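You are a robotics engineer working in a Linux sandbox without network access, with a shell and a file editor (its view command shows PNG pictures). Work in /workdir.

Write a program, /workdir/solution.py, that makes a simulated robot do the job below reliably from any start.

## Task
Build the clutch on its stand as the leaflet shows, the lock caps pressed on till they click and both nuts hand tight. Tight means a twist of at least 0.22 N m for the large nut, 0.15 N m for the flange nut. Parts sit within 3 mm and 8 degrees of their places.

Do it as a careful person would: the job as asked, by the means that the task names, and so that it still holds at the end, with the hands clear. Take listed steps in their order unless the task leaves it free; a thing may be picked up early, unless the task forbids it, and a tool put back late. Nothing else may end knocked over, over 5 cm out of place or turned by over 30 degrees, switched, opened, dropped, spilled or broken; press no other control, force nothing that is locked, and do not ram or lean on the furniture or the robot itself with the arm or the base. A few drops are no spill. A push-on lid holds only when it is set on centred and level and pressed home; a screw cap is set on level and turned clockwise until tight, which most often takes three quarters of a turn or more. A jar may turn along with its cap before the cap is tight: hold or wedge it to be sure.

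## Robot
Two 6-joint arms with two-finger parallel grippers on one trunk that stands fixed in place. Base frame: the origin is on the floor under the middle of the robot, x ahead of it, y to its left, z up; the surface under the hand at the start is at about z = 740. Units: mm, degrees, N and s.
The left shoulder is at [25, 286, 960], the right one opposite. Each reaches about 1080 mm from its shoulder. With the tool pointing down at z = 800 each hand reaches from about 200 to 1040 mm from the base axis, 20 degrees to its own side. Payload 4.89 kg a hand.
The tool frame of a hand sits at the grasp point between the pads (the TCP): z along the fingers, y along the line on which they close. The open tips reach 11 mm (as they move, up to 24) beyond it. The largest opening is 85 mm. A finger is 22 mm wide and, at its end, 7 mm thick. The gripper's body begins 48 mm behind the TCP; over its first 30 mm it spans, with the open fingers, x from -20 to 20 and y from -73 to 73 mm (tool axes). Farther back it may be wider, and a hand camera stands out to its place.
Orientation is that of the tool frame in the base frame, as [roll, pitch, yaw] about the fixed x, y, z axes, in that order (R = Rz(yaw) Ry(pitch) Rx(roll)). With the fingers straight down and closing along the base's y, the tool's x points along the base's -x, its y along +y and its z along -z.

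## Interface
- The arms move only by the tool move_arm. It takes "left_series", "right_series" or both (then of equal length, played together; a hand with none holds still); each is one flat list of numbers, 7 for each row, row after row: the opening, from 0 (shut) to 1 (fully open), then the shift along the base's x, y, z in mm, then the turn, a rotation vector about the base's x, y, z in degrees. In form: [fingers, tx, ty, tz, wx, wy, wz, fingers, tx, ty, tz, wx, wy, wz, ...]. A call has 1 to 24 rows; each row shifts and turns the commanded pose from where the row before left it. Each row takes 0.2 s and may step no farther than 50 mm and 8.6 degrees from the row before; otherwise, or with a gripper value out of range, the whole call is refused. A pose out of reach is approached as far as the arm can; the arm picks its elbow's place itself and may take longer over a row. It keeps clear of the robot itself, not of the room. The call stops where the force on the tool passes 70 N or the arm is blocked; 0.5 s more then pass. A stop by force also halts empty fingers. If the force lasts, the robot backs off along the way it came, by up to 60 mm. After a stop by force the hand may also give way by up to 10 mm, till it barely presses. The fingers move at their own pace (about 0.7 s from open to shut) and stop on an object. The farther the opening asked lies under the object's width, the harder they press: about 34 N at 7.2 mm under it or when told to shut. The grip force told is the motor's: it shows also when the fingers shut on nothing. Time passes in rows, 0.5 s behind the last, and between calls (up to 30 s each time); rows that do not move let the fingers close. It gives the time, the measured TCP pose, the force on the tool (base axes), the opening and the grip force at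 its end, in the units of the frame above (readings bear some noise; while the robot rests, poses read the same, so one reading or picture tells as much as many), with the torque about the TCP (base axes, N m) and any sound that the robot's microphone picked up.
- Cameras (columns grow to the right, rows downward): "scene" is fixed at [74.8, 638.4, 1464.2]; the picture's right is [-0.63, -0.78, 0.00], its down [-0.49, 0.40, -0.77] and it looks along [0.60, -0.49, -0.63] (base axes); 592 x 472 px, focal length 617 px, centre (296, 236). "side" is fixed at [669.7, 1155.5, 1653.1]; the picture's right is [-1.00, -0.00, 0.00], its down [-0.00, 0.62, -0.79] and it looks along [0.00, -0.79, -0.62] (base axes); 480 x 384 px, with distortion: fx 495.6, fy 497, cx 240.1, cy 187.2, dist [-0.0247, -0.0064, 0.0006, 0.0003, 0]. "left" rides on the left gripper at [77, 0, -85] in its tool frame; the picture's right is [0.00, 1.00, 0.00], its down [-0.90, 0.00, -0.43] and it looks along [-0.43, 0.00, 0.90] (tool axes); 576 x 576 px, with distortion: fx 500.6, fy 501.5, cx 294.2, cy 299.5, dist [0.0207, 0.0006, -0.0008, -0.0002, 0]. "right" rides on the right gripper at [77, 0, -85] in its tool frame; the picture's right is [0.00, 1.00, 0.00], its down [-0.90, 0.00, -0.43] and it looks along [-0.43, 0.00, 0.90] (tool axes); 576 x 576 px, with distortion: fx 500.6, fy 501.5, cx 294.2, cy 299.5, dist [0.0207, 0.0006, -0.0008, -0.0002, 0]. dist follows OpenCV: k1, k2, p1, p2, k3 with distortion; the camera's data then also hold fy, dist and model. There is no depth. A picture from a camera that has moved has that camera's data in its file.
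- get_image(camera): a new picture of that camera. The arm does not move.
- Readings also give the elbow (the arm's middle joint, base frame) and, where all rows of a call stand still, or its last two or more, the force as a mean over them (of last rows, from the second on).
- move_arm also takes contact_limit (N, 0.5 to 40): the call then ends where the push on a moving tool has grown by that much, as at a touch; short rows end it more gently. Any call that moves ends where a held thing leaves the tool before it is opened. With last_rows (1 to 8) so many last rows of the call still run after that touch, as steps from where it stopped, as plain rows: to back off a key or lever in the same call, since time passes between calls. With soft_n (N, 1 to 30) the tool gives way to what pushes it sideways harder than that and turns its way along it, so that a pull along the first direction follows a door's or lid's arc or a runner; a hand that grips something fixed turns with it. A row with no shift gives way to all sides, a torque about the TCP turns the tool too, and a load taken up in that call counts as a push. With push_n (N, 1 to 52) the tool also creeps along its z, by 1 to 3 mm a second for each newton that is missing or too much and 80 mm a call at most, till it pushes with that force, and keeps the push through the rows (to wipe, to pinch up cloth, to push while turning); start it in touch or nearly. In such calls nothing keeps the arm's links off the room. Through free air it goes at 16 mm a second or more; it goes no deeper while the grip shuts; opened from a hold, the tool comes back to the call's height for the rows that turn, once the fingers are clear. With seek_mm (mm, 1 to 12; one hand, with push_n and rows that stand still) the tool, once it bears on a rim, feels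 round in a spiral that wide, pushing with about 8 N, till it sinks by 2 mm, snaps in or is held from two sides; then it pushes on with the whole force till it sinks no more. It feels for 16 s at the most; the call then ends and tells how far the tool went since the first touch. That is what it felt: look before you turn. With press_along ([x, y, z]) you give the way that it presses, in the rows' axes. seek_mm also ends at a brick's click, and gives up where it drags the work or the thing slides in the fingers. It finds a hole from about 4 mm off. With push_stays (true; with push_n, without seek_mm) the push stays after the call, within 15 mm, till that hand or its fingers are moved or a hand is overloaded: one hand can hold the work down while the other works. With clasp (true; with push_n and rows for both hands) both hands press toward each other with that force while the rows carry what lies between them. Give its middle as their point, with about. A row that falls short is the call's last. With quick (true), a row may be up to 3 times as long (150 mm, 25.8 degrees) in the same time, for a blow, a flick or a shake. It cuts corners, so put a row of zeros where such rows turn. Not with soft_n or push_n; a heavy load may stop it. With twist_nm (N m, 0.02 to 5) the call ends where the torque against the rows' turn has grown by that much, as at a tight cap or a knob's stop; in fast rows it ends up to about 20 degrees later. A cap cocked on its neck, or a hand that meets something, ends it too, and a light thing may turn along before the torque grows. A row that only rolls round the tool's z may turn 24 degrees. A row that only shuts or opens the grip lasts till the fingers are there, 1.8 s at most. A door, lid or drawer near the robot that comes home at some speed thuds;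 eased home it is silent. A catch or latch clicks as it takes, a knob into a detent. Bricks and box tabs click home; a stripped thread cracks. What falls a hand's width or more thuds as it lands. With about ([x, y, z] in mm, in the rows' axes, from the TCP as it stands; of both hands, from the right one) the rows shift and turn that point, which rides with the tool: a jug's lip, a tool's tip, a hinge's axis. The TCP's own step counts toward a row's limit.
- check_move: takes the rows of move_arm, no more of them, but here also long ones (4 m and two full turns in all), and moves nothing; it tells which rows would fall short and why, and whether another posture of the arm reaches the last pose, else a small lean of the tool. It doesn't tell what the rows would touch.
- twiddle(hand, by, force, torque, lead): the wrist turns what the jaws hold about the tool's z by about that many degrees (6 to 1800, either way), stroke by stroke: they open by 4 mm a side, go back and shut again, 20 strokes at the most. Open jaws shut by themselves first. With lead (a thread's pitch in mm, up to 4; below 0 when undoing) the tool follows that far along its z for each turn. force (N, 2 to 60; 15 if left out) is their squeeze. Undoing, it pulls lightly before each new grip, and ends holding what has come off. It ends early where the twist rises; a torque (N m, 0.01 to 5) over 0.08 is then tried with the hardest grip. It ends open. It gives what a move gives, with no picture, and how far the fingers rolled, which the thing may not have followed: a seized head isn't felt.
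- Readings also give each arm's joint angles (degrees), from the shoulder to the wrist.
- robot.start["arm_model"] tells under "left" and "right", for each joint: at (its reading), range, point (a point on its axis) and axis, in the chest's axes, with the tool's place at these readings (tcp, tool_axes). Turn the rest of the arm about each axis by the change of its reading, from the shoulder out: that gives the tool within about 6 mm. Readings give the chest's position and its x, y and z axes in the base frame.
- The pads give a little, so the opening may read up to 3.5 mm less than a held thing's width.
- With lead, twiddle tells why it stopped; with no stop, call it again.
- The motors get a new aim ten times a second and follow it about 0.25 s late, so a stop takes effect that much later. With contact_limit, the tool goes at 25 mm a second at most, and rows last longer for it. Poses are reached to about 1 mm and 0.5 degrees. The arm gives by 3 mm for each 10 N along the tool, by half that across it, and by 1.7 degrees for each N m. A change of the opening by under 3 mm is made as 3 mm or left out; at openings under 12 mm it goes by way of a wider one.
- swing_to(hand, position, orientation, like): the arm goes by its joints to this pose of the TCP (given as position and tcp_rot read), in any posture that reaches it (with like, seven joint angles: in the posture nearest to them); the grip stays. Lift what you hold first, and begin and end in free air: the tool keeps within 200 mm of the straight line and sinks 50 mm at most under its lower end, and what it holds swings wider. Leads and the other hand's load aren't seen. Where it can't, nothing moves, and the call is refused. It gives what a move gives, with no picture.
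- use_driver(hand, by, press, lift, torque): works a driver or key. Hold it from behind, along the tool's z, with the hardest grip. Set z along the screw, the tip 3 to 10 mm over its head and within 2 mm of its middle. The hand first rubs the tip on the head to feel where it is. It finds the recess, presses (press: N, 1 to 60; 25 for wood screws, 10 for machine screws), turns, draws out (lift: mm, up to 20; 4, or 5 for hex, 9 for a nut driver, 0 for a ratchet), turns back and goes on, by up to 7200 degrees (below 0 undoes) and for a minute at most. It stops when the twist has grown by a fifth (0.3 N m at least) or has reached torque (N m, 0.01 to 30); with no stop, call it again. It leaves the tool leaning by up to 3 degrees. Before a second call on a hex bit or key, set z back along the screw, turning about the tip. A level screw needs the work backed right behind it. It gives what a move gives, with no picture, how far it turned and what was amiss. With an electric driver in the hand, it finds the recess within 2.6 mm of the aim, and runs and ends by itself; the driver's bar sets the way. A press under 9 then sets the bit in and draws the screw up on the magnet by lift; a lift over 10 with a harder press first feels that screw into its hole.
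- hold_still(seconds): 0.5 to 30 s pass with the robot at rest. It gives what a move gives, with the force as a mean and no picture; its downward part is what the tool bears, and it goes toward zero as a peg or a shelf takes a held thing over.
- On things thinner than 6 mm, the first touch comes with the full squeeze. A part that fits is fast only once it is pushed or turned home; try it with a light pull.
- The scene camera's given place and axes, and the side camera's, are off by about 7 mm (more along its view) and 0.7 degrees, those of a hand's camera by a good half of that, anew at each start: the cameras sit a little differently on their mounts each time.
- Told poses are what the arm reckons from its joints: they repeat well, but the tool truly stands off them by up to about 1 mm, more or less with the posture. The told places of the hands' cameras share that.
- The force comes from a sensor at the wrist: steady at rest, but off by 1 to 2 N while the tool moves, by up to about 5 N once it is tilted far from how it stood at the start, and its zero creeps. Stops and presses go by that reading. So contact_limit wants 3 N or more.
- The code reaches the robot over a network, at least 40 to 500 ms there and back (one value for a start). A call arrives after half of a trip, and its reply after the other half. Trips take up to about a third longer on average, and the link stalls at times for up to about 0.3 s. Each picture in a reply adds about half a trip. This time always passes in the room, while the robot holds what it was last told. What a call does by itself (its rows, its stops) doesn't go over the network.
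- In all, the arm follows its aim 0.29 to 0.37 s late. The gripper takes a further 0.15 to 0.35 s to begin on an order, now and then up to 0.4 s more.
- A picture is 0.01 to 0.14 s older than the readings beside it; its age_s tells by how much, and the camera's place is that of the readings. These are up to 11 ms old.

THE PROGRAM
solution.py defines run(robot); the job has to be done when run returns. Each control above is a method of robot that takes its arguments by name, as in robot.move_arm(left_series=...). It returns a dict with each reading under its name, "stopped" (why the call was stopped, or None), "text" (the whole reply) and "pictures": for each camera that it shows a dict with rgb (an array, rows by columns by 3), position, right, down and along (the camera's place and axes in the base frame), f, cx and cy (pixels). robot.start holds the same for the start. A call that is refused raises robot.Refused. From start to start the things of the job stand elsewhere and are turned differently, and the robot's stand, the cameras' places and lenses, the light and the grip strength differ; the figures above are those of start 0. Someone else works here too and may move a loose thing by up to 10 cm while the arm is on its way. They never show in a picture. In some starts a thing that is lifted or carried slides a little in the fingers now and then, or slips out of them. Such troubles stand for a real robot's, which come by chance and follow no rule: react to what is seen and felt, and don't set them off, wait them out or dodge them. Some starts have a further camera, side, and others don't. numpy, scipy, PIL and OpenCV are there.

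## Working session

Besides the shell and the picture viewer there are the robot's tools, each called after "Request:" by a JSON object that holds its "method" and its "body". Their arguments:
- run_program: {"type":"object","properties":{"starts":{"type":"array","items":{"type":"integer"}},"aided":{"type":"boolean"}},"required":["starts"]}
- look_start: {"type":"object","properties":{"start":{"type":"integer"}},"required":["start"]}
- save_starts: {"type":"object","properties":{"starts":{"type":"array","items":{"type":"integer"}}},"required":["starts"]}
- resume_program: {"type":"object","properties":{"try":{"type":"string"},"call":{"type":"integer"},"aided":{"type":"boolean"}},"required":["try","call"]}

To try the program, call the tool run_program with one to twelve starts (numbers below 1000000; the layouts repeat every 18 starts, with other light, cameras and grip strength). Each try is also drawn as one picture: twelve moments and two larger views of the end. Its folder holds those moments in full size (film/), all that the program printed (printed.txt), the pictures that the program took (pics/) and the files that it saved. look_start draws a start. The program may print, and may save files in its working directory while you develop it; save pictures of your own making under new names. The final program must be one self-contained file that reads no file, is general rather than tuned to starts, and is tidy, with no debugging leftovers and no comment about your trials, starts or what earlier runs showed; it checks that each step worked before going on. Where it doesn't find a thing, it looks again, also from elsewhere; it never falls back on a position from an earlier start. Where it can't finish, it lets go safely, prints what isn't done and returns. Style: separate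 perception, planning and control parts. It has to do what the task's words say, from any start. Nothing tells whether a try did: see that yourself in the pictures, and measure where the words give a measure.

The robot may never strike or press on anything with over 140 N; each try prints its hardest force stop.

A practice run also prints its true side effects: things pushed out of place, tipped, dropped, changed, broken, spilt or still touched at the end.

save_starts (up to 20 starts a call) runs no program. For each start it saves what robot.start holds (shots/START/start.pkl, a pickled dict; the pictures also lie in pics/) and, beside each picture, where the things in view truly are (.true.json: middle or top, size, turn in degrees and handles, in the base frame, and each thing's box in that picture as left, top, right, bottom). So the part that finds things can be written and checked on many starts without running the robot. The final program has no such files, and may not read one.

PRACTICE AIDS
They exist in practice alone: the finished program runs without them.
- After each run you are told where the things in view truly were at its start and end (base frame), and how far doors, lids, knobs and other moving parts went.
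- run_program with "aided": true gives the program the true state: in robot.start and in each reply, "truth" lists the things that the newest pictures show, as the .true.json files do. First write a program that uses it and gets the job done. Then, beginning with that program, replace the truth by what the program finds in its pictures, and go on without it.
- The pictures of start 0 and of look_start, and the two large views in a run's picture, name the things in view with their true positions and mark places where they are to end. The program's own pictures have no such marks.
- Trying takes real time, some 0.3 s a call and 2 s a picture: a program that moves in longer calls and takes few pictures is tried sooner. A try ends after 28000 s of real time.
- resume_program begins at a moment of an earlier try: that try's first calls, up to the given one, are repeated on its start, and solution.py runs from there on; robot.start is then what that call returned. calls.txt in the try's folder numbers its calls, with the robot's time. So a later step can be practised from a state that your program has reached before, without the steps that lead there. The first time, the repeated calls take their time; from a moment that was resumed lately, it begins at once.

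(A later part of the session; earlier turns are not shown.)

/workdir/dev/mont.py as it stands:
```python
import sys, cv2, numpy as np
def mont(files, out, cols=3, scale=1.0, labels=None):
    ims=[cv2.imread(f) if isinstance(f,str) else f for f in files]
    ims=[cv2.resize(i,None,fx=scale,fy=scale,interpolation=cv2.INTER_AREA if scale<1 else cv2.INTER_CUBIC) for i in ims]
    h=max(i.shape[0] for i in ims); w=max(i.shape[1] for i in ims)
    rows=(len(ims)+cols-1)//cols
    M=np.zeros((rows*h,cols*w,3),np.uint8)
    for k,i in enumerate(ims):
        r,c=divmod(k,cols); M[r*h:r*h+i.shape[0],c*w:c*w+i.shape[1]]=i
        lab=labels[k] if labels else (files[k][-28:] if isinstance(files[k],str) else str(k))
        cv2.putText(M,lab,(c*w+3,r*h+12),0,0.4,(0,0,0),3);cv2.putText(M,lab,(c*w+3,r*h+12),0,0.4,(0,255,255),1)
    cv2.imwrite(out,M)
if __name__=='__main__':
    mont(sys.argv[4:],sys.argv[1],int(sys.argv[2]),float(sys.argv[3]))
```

View /workdir/view/a.png

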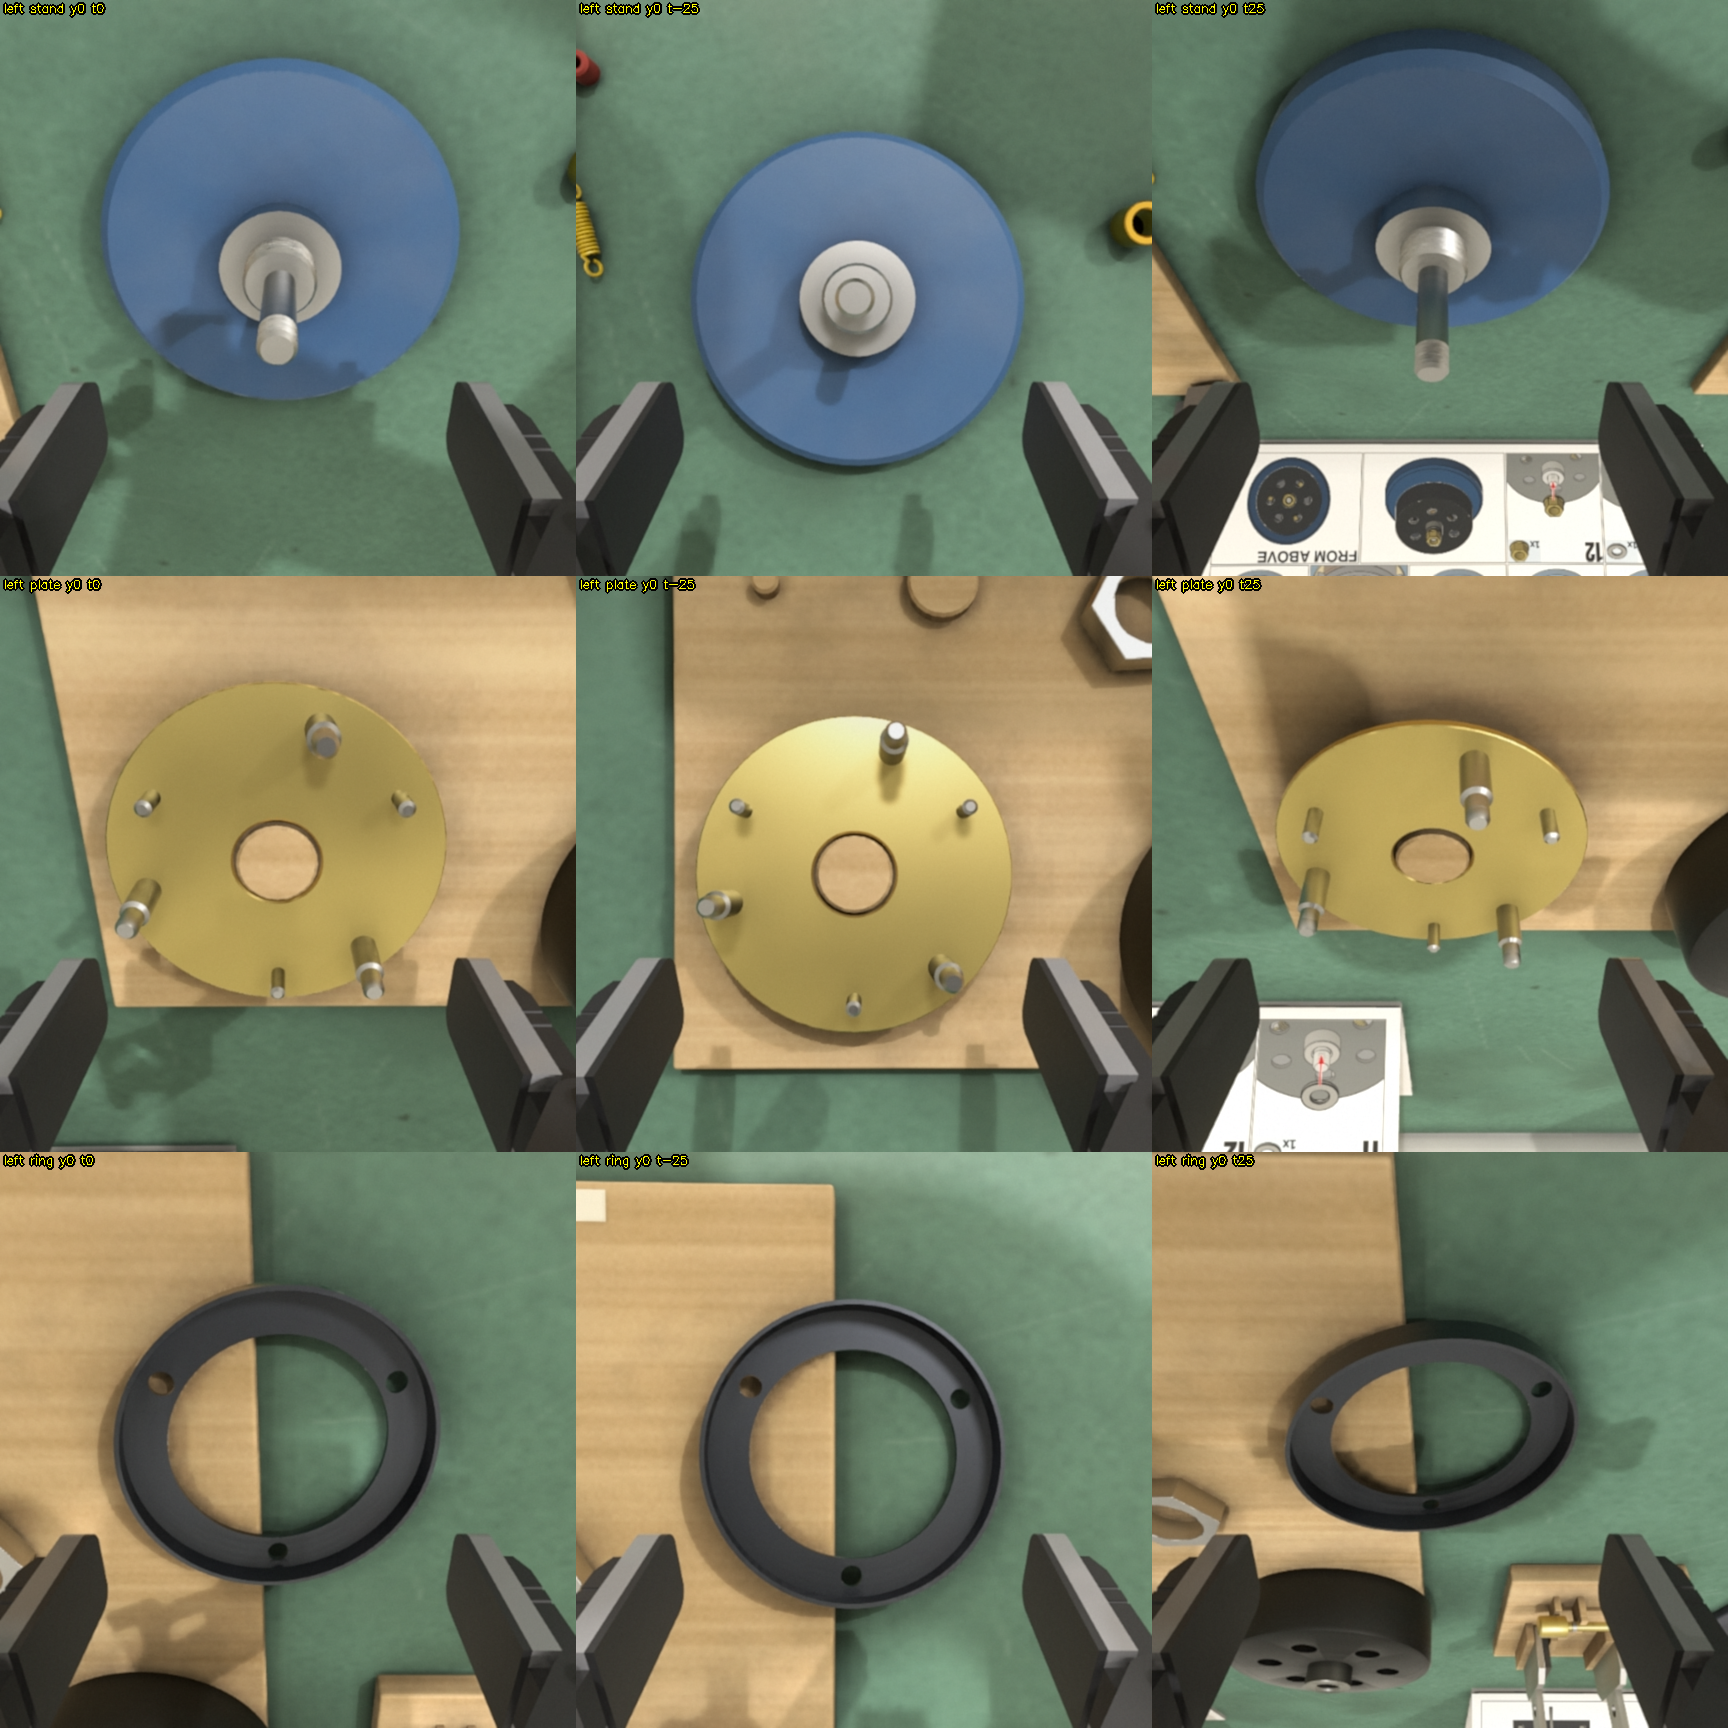

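View /workdir/view/b.png

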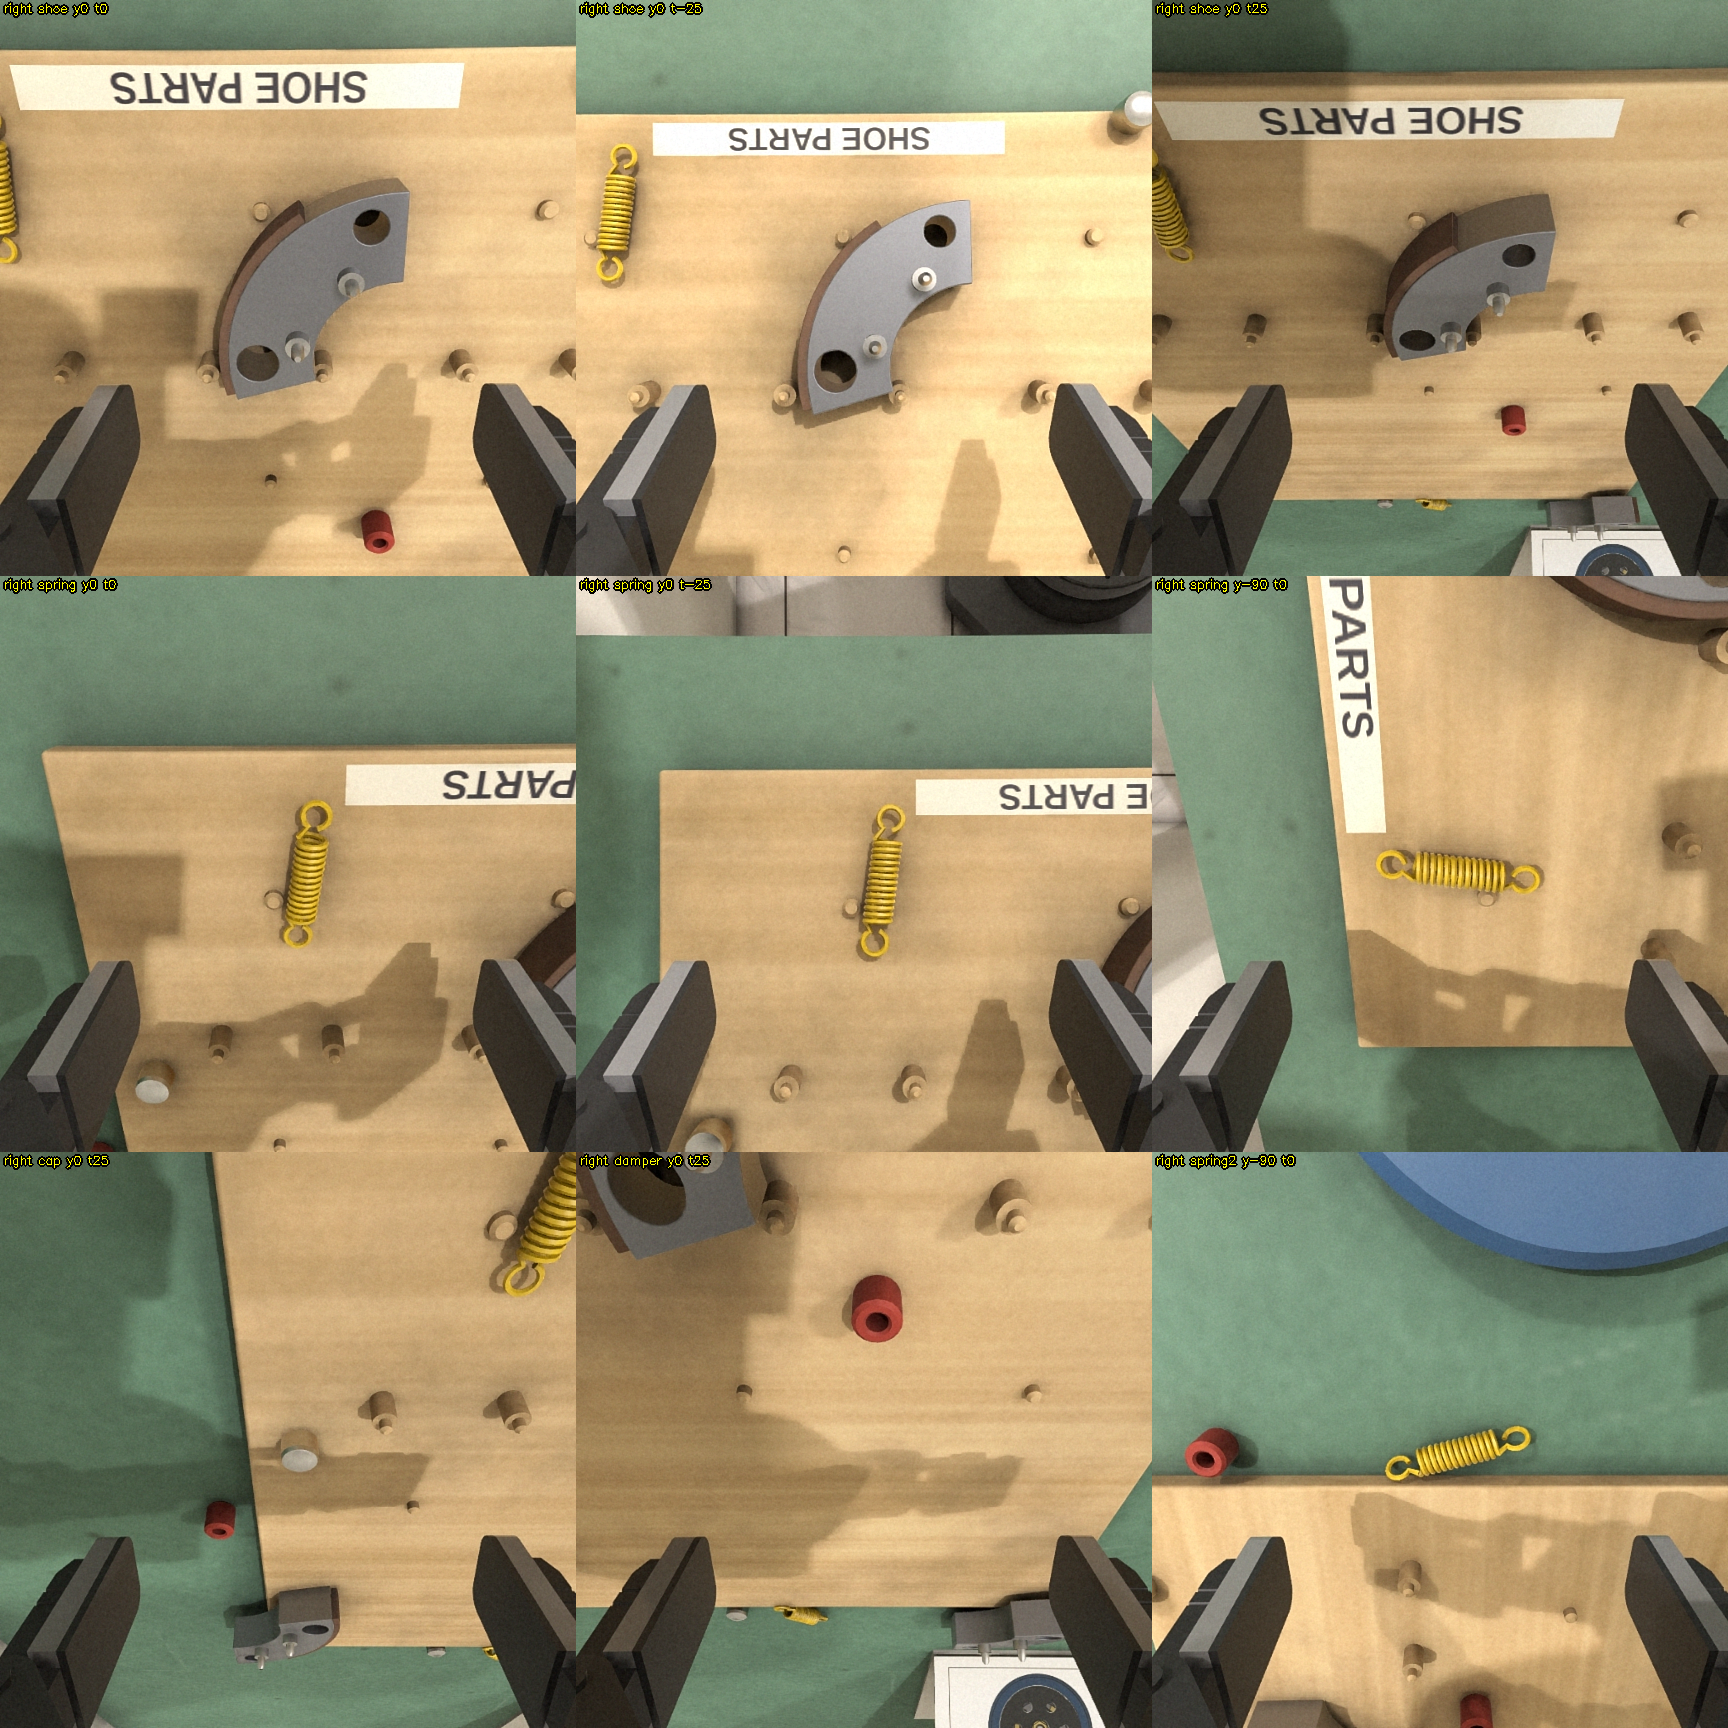

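View /workdir/view/c.png

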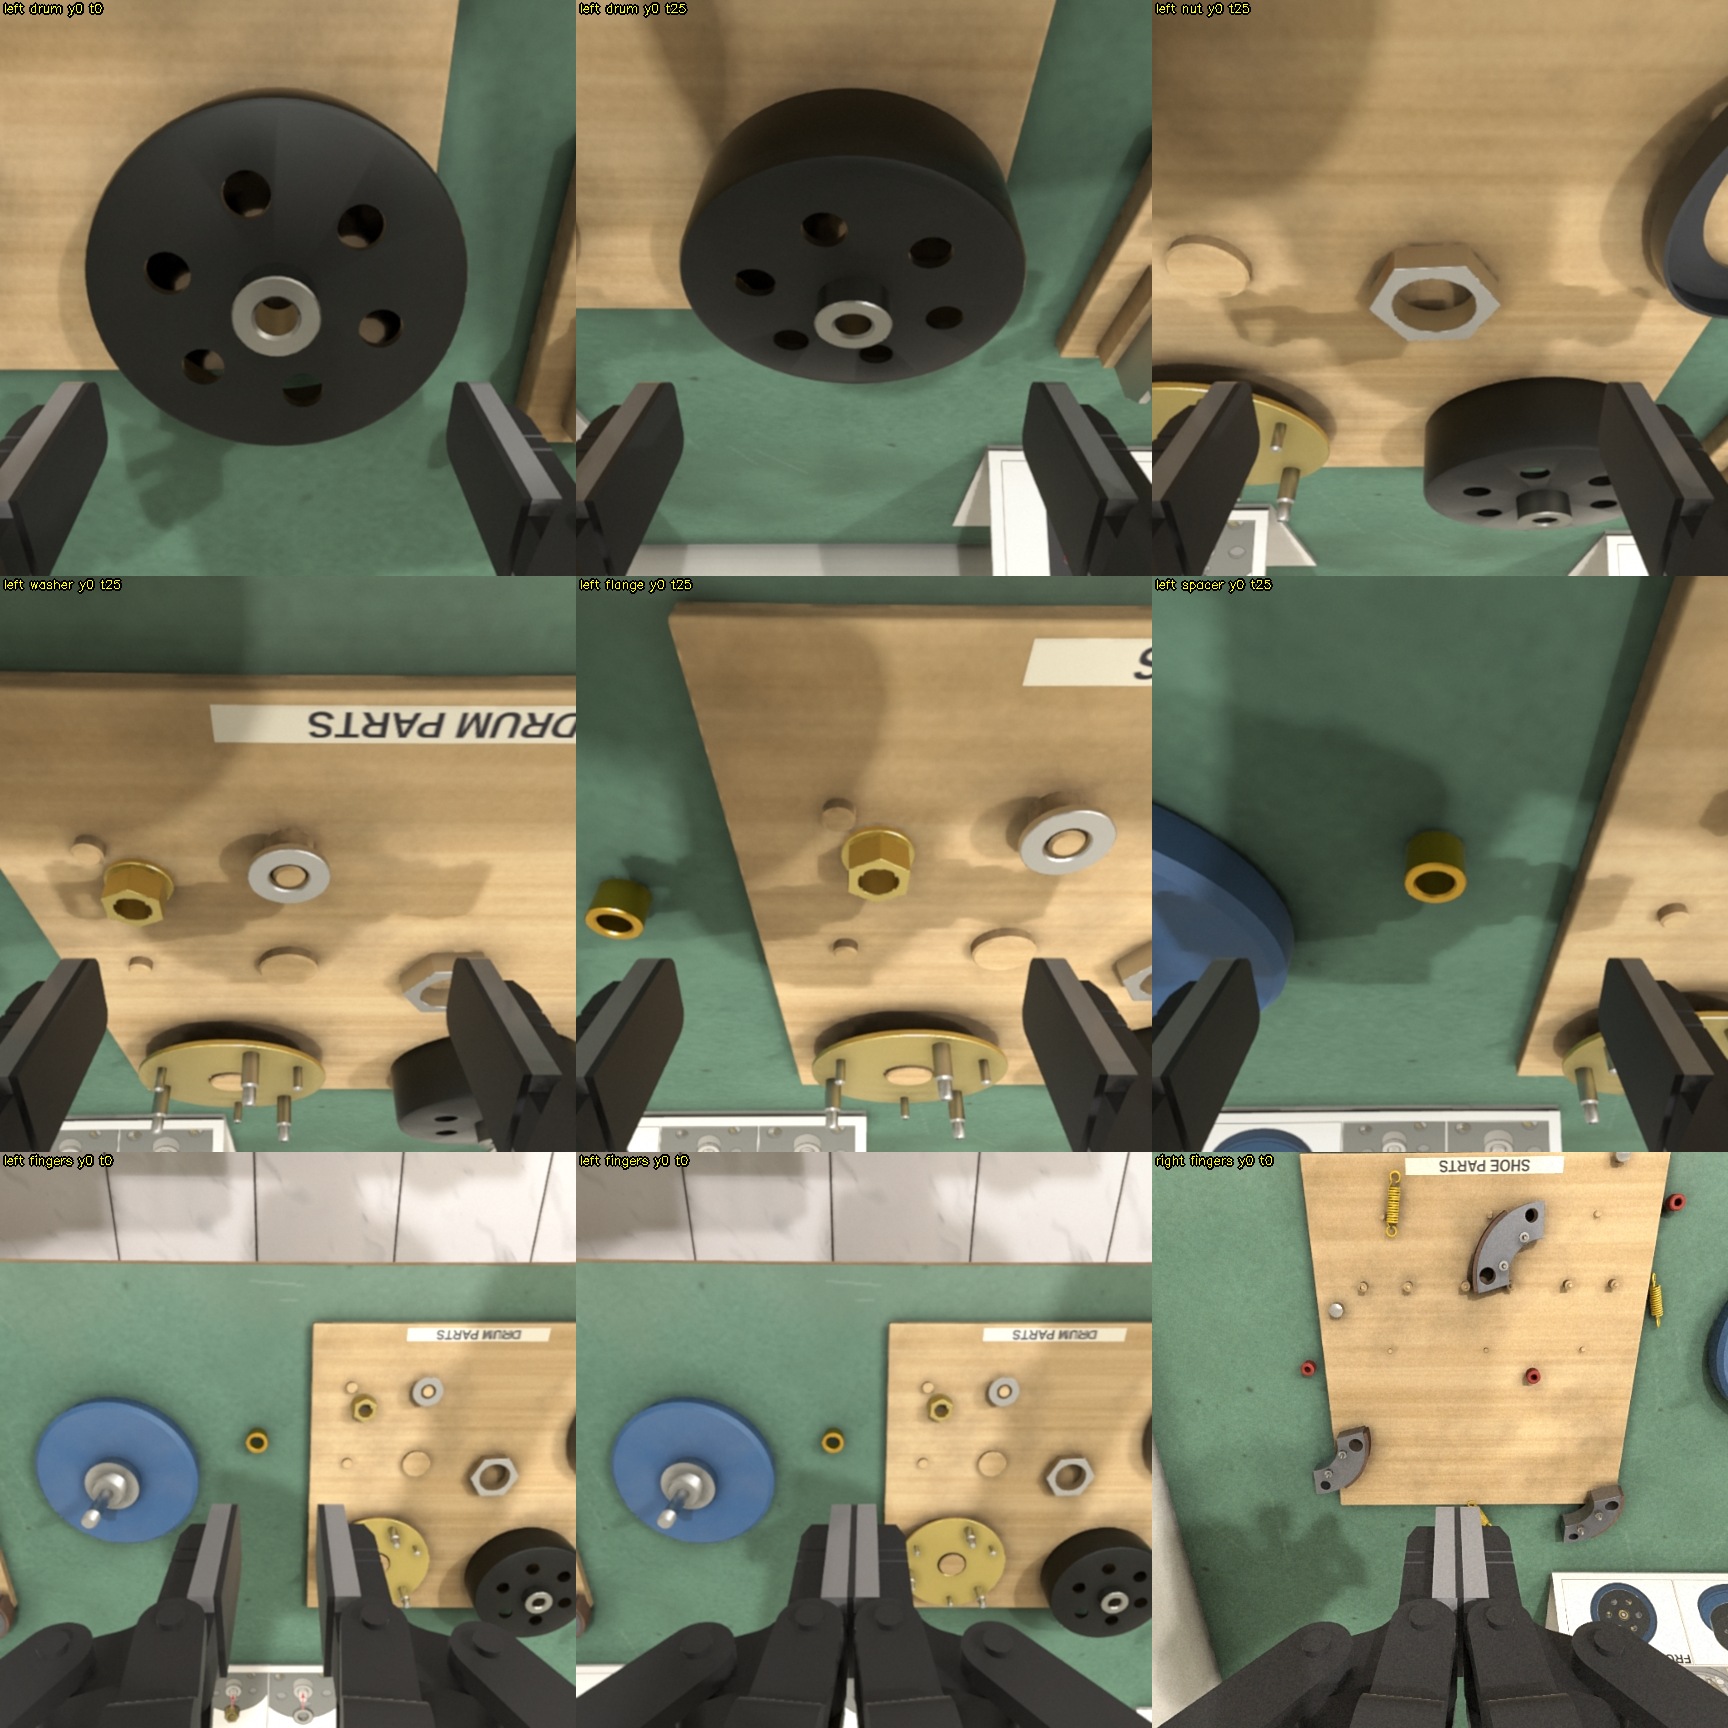

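```bash
cd /workdir && python3 - <<'E'
import pickle,numpy as np
from scipy.spatial.transform import Rotation as Rot
np.set_printoptions(precision=2,suppress=True,linewidth=200)
log=pickle.load(open('runs/005_start0/log.pkl','rb'))
A=[]
for k,e in enumerate(log):
    s=e['side'];r=e['read'];p=e['pic']
    mp=np.array(r[s+'_position']);mR=Rot.from_euler('xyz',r[s+'_tcp_rot'],degrees=True).as_matrix()
    C=np.stack([p['right'],p['down'],p['along']],1)
    a=np.r_[mR.T@(p['position']-mp),Rot.from_matrix(mR.T@C).as_euler('zyx',degrees=True)];A.append(a)
    if k<24 or 63<=k<80: print(s,e['name'],e['yaw'],e['tilt'],'err',mp-e['cp'],Rot.from_matrix(mR@e['cR'].T).as_rotvec(degrees=True),'mount',a,r[s+'_grip_width'],r[s+'_wrist_force'],r[s+'_joint angles'][0],r[s+'_joint angles'][6])
A=np.array(A);print(np.median(A,0),A.std(0))
E
```

```text
left fingers 0 0 err [0. 0. 0.] [0. 0. 0.] mount [ 76.15  -0.01 -84.53  90.13 -25.4   -0.01] 85.0 [0.1, -0.2, 0.1] 14.5 14.6
left fingers 0 0 err [0. 0. 0.] [0. 0. 0.] mount [ 76.15  -0.01 -84.53  90.13 -25.4   -0.01] 60.5 [0.1, 0.0, -0.2] 14.5 14.6
left fingers 0 0 err [0. 0. 0.] [0. 0. 0.] mount [ 76.15  -0.01 -84.53  90.13 -25.4   -0.01] 40.6 [0.1, 0.1, 0.1] 14.5 14.6
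left fingers 0 0 err [0. 0. 0.] [0. 0. 0.] mount [ 76.15  -0.01 -84.53  90.13 -25.4   -0.01] 20.3 [0.3, -0.1, 0.1] 14.5 14.6
left fingers 0 0 err [0. 0. 0.] [0. 0. 0.] mount [ 76.15  -0.01 -84.53  90.13 -25.4   -0.01] 10.5 [0.2, -0.1, -0.1] 14.5 14.6
left fingers 0 0 err [0. 0. 0.] [0. 0. 0.] mount [ 76.15  -0.01 -84.53  90.13 -25.4   -0.01] 0.0 [0.2, 0.0, 0.1] 14.5 14.6
left fingers 0 0 err [0. 0. 0.] [0. 0. 0.] mount [ 76.15  -0.01 -84.53  90.13 -25.4   -0.01] 85.0 [0.2, 0.0, 0.1] 14.5 14.6
left stand 0 0 err [-0.21  0.2   0.06] [-0.1 -0.1  0.1] mount [ 76.25   0.29 -84.63  90.12 -25.4    0.02] 85.0 [-0.1, -0.3, 0.1] 23.5 23.6
left stand 0 -25.5 err [ 0.59 -0.1  -0.73] [ 0.   0.1 -0. ] mount [ 76.49  -0.1  -84.88  90.04 -25.45  -0.03] 85.0 [0.4, -0.9, 0.5] 20.0 18.2
left stand 0 25 err [ 0.4   0.   -0.26] [-0.09  0.1  -0.14] mount [ 76.18   0.27 -84.09  90.04 -25.42   0.02] 85.0 [-1.5, -0.5, 0.7] 28.9 26.5
left stand -90 0 err [ 0.1   0.21 -0.54] [ 0.1 -0.  -0.1] mount [ 76.75   0.57 -84.37  90.01 -25.43  -0.01] 85.0 [0.3, -0.9, 0.3] 24.0 -66.1
left stand -140 0 err [ 1.22  0.25 -0.54] [ 0.21 -0.09  0.1 ] mount [ 77.41   0.34 -84.23  90.01 -25.55   0.03] 85.0 [-0.1, -0.9, 0.6] 23.9 -115.9
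left stand 90 0 err [ 0.7  -0.21 -0.74] [-0.3  0.  -0.2] mount [ 76.94  -0.67 -84.3   90.05 -25.49  -0.  ] 85.0 [0.1, -0.3, 0.1] 23.3 113.1
left stand 140 0 err [ 0.22 -0.05 -0.64] [-0.28 -0.02 -0.1 ] mount [ 77.36  -0.41 -84.63  90.1  -25.52   0.07] 85.0 [0.1, -0.1, 0.8] 23.5 163.4
left spacer 0 0 err [ 0.77 -0.6  -0.46] [ 0.1 -0.2  0.1] mount [ 76.11   0.28 -84.47  90.06 -25.42  -0.02] 85.0 [0.0, -0.8, 0.1] 14.1 14.2
left spacer 0 -25.5 err [ 0.59 -0.4  -0.53] [-0.   0.1  0. ] mount [ 76.18  -0.   -84.7   90.03 -25.46   0.03] 85.0 [0.4, -1.6, 0.8] 11.8 10.8
left spacer 0 25 err [ 1.15 -1.   -0.38] [ 0.09  0.1  -0.06] mount [ 76.48   0.36 -83.9   90.02 -25.41  -0.02] 85.0 [-0.7, 0.9, 0.4] 17.6 16.0
left spacer -90 0 err [ 1.4  -0.87 -0.56] [-0.1 -0.1  0. ] mount [ 77.05   0.65 -84.73  90.11 -25.46   0.06] 85.0 [-0.7, 0.0, 0.8] 15.8 -74.3
left spacer -140 0 err [ 1.71 -0.45 -0.36] [ 0.21 -0.09  0.2 ] mount [ 77.55   0.46 -84.53  90.05 -25.53   0.1 ] 85.0 [-0.1, -0.6, 0.4] 15.6 -124.2
left spacer 90 0 err [ 1.1  -1.23 -0.56] [-0.2 -0.   0.2] mount [ 76.9   -0.63 -84.43  90.08 -25.47  -0.03] 85.0 [1.0, -0.5, 0.9] 12.9 103.1
left spacer 140 0 err [ 0.51 -1.25 -0.26] [-0.28 -0.02  0.1 ] mount [ 77.37  -0.28 -84.53  90.03 -25.56   0.05] 85.0 [-1.3, -0.6, 0.1] 13.7 153.8
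left flange 0 0 err [ 1.17 -1.5  -0.26] [-0.1  0.2  0.2] mount [ 76.2   -0.18 -84.43  90.02 -25.49  -0.  ] 85.0 [-0.5, -1.0, 0.1] 6.3 6.5
left flange 0 -25.5 err [ 0.79 -1.9  -0.03] [0.09 0.3  0.06] mount [ 76.38   0.   -84.92  90.02 -25.51   0.01] 85.0 [1.1, -0.9, 0.9] 5.3 4.9
left flange 0 25 err [ 0.85 -1.8   0.32] [-0.09  0.4   0.16] mount [ 76.32  -0.08 -84.1   90.03 -25.46  -0.02] 85.0 [-0.9, -0.1, -0.1] 8.2 7.7
right fingers 0 0 err [0.  0.  0.1] [0. 0. 0.] mount [ 76.8   -0.3  -84.2   90.07 -25.49   0.04] 85.0 [0.1, -0.1, -0.1] -1.9 -1.9
right fingers 0 0 err [0.  0.  0.1] [0. 0. 0.] mount [ 76.8   -0.3  -84.2   90.07 -25.49   0.04] 60.5 [-0.2, -0.5, 0.1] -1.9 -1.9
right fingers 0 0 err [0.  0.  0.1] [0. 0. 0.] mount [ 76.8   -0.3  -84.2   90.07 -25.49   0.04] 40.6 [-0.2, -0.1, -0.1] -1.9 -1.9
right fingers 0 0 err [0.  0.  0.1] [0. 0. 0.] mount [ 76.8   -0.3  -84.2   90.07 -25.49   0.04] 20.3 [-0.2, -0.1, 0.3] -1.9 -1.9
right fingers 0 0 err [0.  0.  0.1] [0. 0. 0.] mount [ 76.8   -0.3  -84.2   90.07 -25.49   0.04] 10.5 [-0.2, 0.1, 0.0] -1.9 -1.9
right fingers 0 0 err [0.  0.  0.1] [0. 0. 0.] mount [ 76.8   -0.3  -84.2   90.07 -25.49   0.04] 0.0 [-0.2, -0.3, 0.2] -1.9 -1.9
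right fingers 0 0 err [0.  0.  0.1] [0. 0. 0.] mount [ 76.8   -0.3  -84.2   90.07 -25.49   0.04] 85.0 [-0.2, 0.0, 0.3] -1.9 -1.9
right stand 0 0 err [-0.91  0.2  -0.04] [-0.  0. -0.] mount [ 76.8   -0.2  -84.3   90.06 -25.51  -0.01] 85.0 [-0.4, -0.8, 0.4] 23.4 23.5
right stand 0 -25.5 err [-0.51  0.6   0.07] [ 0.18 -0.2   0.01] mount [ 76.82  -0.15 -84.59  90.01 -25.48   0.01] 85.0 [0.0, -0.3, 0.1] 19.9 18.0
right stand 0 25 err [-0.7   0.1   0.04] [ 0.  -0.2  0.2] mount [ 76.45  -0.23 -84.38  90.11 -25.4    0.06] 85.0 [0.3, -1.1, 0.0] 28.9 26.4
right stand -90 0 err [-0.4   0.51 -0.74] [-0.1  0.2 -0.1] mount [ 76.45   0.27 -84.44  90.   -25.44   0.06] 85.0 [-0.4, -0.1, 0.0] 23.3 113.3
right stand -140 0 err [ 0.22  0.65 -0.94] [0.01 0.14 0.3 ] mount [ 76.88   0.4  -84.54  90.07 -25.45   0.12] 85.0 [-0.5, -0.1, 0.5] 23.4 163.1
right stand 90 0 err [-0.4   0.19 -0.74] [ 0.1 -0.1 -0. ] mount [ 77.25  -0.05 -84.54  90.07 -25.51  -0.03] 85.0 [-0.3, -0.2, 0.5] 23.8 -66.2
right stand 140 0 err [ 0.12 -0.05 -0.34] [-0.01  0.14  0.1 ] mount [ 77.01   0.29 -84.43  90.1  -25.54   0.07] 85.0 [0.3, -0.4, 0.2] 23.8 -116.3
right shoe 0 0 err [ 0.47  0.3  -0.16] [0.1 0.  0.1] mount [ 76.8   -0.42 -84.2   90.03 -25.42  -0.03] 85.0 [-0.1, -0.3, 0.5] 2.3 2.1
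right shoe 0 -25.5 err [-0.61 -0.1  -0.43] [-0.09  0.2   0.14] mount [ 76.63  -0.19 -84.75  90.02 -25.49   0.  ] 85.0 [-0.1, -0.4, -0.1] 2.0 1.7
right shoe 0 25 err [ 0.35 -0.2  -0.28] [-0.   0.2  0.1] mount [ 76.78  -0.42 -84.17  90.1  -25.45   0.05] 85.0 [0.6, -1.3, -0.1] 3.0 2.6
[ 76.74  -0.01 -84.47  90.07 -25.48   0.02] [0.46 0.39 0.2  0.04 0.04 0.04]
```

```bash
cd /workdir && cat > dev/ba.py <<'E'
import pickle,numpy as np,cv2,sys,itertools
from scipy.spatial.transform import Rotation as Rot
from scipy.optimize import least_squares
np.set_printoptions(precision=3,suppress=True,linewidth=200)
log=pickle.load(open('runs/005_start0/log.pkl','rb'))
sift=cv2.SIFT_create(contrastThreshold=0.012)
def K(p): return np.array([[p['f'],0,p['cx']],[0,p['fy'],p['cy']],[0,0,1]])
out={}
for side in ('left','right'):
    E=[e for e in log if e['side']==side]; E=[E[0]]+[e for e in E if e['name']!='fingers']
    for e in E:
        p=e['pic'];g=cv2.cvtColor(p['rgb'],cv2.COLOR_RGB2GRAY)
        m=np.full(g.shape,255,np.uint8);m[370:,:150]=0;m[370:,435:]=0
        k,d=sift.detectAndCompute(g,m);e['uv']=np.array([q.pt for q in k]);e['d']=d
        n=cv2.undistortPoints(e['uv'][:,None],K(p),np.array(p['dist']))[:,0]
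        e['n']=np.c_[n,np.ones(len(n))]
        e['C']=np.stack([p['right'],p['down'],p['along']],1);e['o']=np.array(p['position'])
    M=[]
    for i,j in itertools.combinations(range(len(E)),2):
        a,b=E[i],E[j]
        if np.linalg.norm(a['o']-b['o'])>400 or np.linalg.norm(a['o']-b['o'])<20: continue
        mm=[m for m,n in cv2.BFMatcher().knnMatch(a['d'],b['d'],k=2) if m.distance<0.7*n.distance]
        for m in mm: M.append((i,j,*a['n'][m.queryIdx],*b['n'][m.trainIdx]))
    M=np.array(M);I=M[:,0].astype(int);J=M[:,1].astype(int)
    C=np.array([e['C'] for e in E]);O=np.array([e['o'] for e in E])
    def res(x):
        Cc=C@Rot.from_rotvec(x[3:6],degrees=True).as_matrix();Oc=O+C@x[:3]
        s=np.array([1+x[6]/100,1+x[6]/100,1]) if len(x)>6 else 1
        a=np.einsum('nij,nj->ni',Cc[I],M[:,2:5]*s);b=np.einsum('nij,nj->ni',Cc[J],M[:,5:8]*s);t=Oc[J]-Oc[I]
        na=np.cross(t,a);nb=np.cross(t,b)
        return 500*np.sum(na*b,1)/np.sqrt((na**2).sum(1)+(nb**2).sum(1))
    x=np.zeros(6)
    for sc in (8,3,1,0.5):
        x=least_squares(res,x,loss='cauchy',f_scale=sc).x
    r=res(x);print(side,len(M),x,(abs(r)<2).mean(),np.median(abs(r[abs(r)<3])))
    out[side]=x
    x=least_squares(res,np.r_[x,0],loss='cauchy',f_scale=.5).x
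    r=res(x);print(side,len(M),x,(abs(r)<2).mean(),np.median(abs(r[abs(r)<3])))
pickle.dump(out,open('dev/mount0.pkl','wb'))
E
time python3 dev/ba.py
```

```text
left 10846 [ 2.997  0.354 -3.935 -0.152  0.595 -0.095] 0.26599668080398303 0.36870289108397547
left 10846 [ 2.942  0.374 -4.352 -0.143  0.612 -0.091 -0.286] 0.26627328047206344 0.3761192459169882
right 12966 [-1.954 -0.108 -6.411  0.003 -0.38   0.222] 0.3884775566867191 0.3202481074488319
right 12966 [-1.956 -0.133 -6.336 -0.006 -0.38   0.222  0.053] 0.38832330711090546 0.31889719660322724
real	0m37.215s
user	0m45.099s
sys	0m2.393s
```

```bash
cd /workdir && cat > dev/m0.py <<'E'
import pickle,numpy as np,cv2,sys
sys.path.insert(0,'/workdir/dev')
from mont import mont
from scipy.spatial.transform import Rotation as Rot
np.set_printoptions(precision=2,suppress=True,linewidth=200)
log=pickle.load(open('/workdir/runs/005_start0/log.pkl','rb'))
MT=pickle.load(open('/workdir/dev/mount0.pkl','rb'))
class V:
    def __init__(s,e):
        p=e['pic'];x=MT[e['side']];C=np.stack([p['right'],p['down'],p['along']],1)
        s.R=C@Rot.from_rotvec(x[3:],degrees=True).as_matrix();s.o=p['position']+C@x[:3];s.rgb=p['rgb']
        s.K=np.array([[p['f'],0,p['cx']],[0,p['fy'],p['cy']],[0,0,1]]);s.d=np.array(p['dist']);s.e=e
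    def proj(s,P):
        q=(P.reshape(-1,3)-s.o)@s.R
        return cv2.projectPoints(q,np.zeros(3),np.zeros(3),s.K,s.d)[0].reshape(*P.shape[:-1],2)
def views(n,side=None): return [V(e) for e in log if e['name']==n and side in (None,e['side'])]
def plane(v,c,ax,ay,half,N=800,grid=5):
    t=(np.arange(N)-N/2)*2*half/N
    P=np.array(c,float)+t[None,:,None]*np.array(ax)-t[:,None,None]*np.array(ay)
    uv=v.proj(P).astype(np.float32)
    im=cv2.remap(v.rgb,uv[...,0],uv[...,1],cv2.INTER_CUBIC)[:,:,::-1].copy()
    o=im.copy()
    for g in np.arange(-int(half/grid),int(half/grid)+1)*grid:
        k=int(round(N/2+g*N/2/half));cv2.line(o,(k,0),(k,N),(255,255,0),1);cv2.line(o,(0,k),(N,k),(255,255,0),1)
    im=cv2.addWeighted(im,.75,o,.25,0)
    for g in np.arange(-int(half/grid),int(half/grid)+1)*grid:
        k=int(round(N/2+g*N/2/half));cv2.putText(im,'%d'%g,(k-8,N-4),0,.4,(0,0,255));cv2.putText(im,'%d'%-g,(0,k+4),0,.4,(0,0,255))
    return im
def side(v,c,half,**k):
    d=np.array(c)-v.o;ax=np.cross(d,[0,0,1]);ax/=np.linalg.norm(ax)
    return plane(v,c,ax,[0,0,1],half,**k)
def top(v,c,half,**k): return plane(v,c,[1,0,0],[0,1,0],half,**k)
E
python3 - <<'E'
import sys;sys.path.insert(0,'dev')
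from m0 import *
mont([side(views('stand','right')[2],(687,-1,790),55),top(views('shoe')[1],(610,-263,765),45),top(views('spring')[1],(580,-351,753.5),26),side(views('shoe')[2],(610,-263,765),40)],'view/a.png',2)
E
```

```text
(no output)
```

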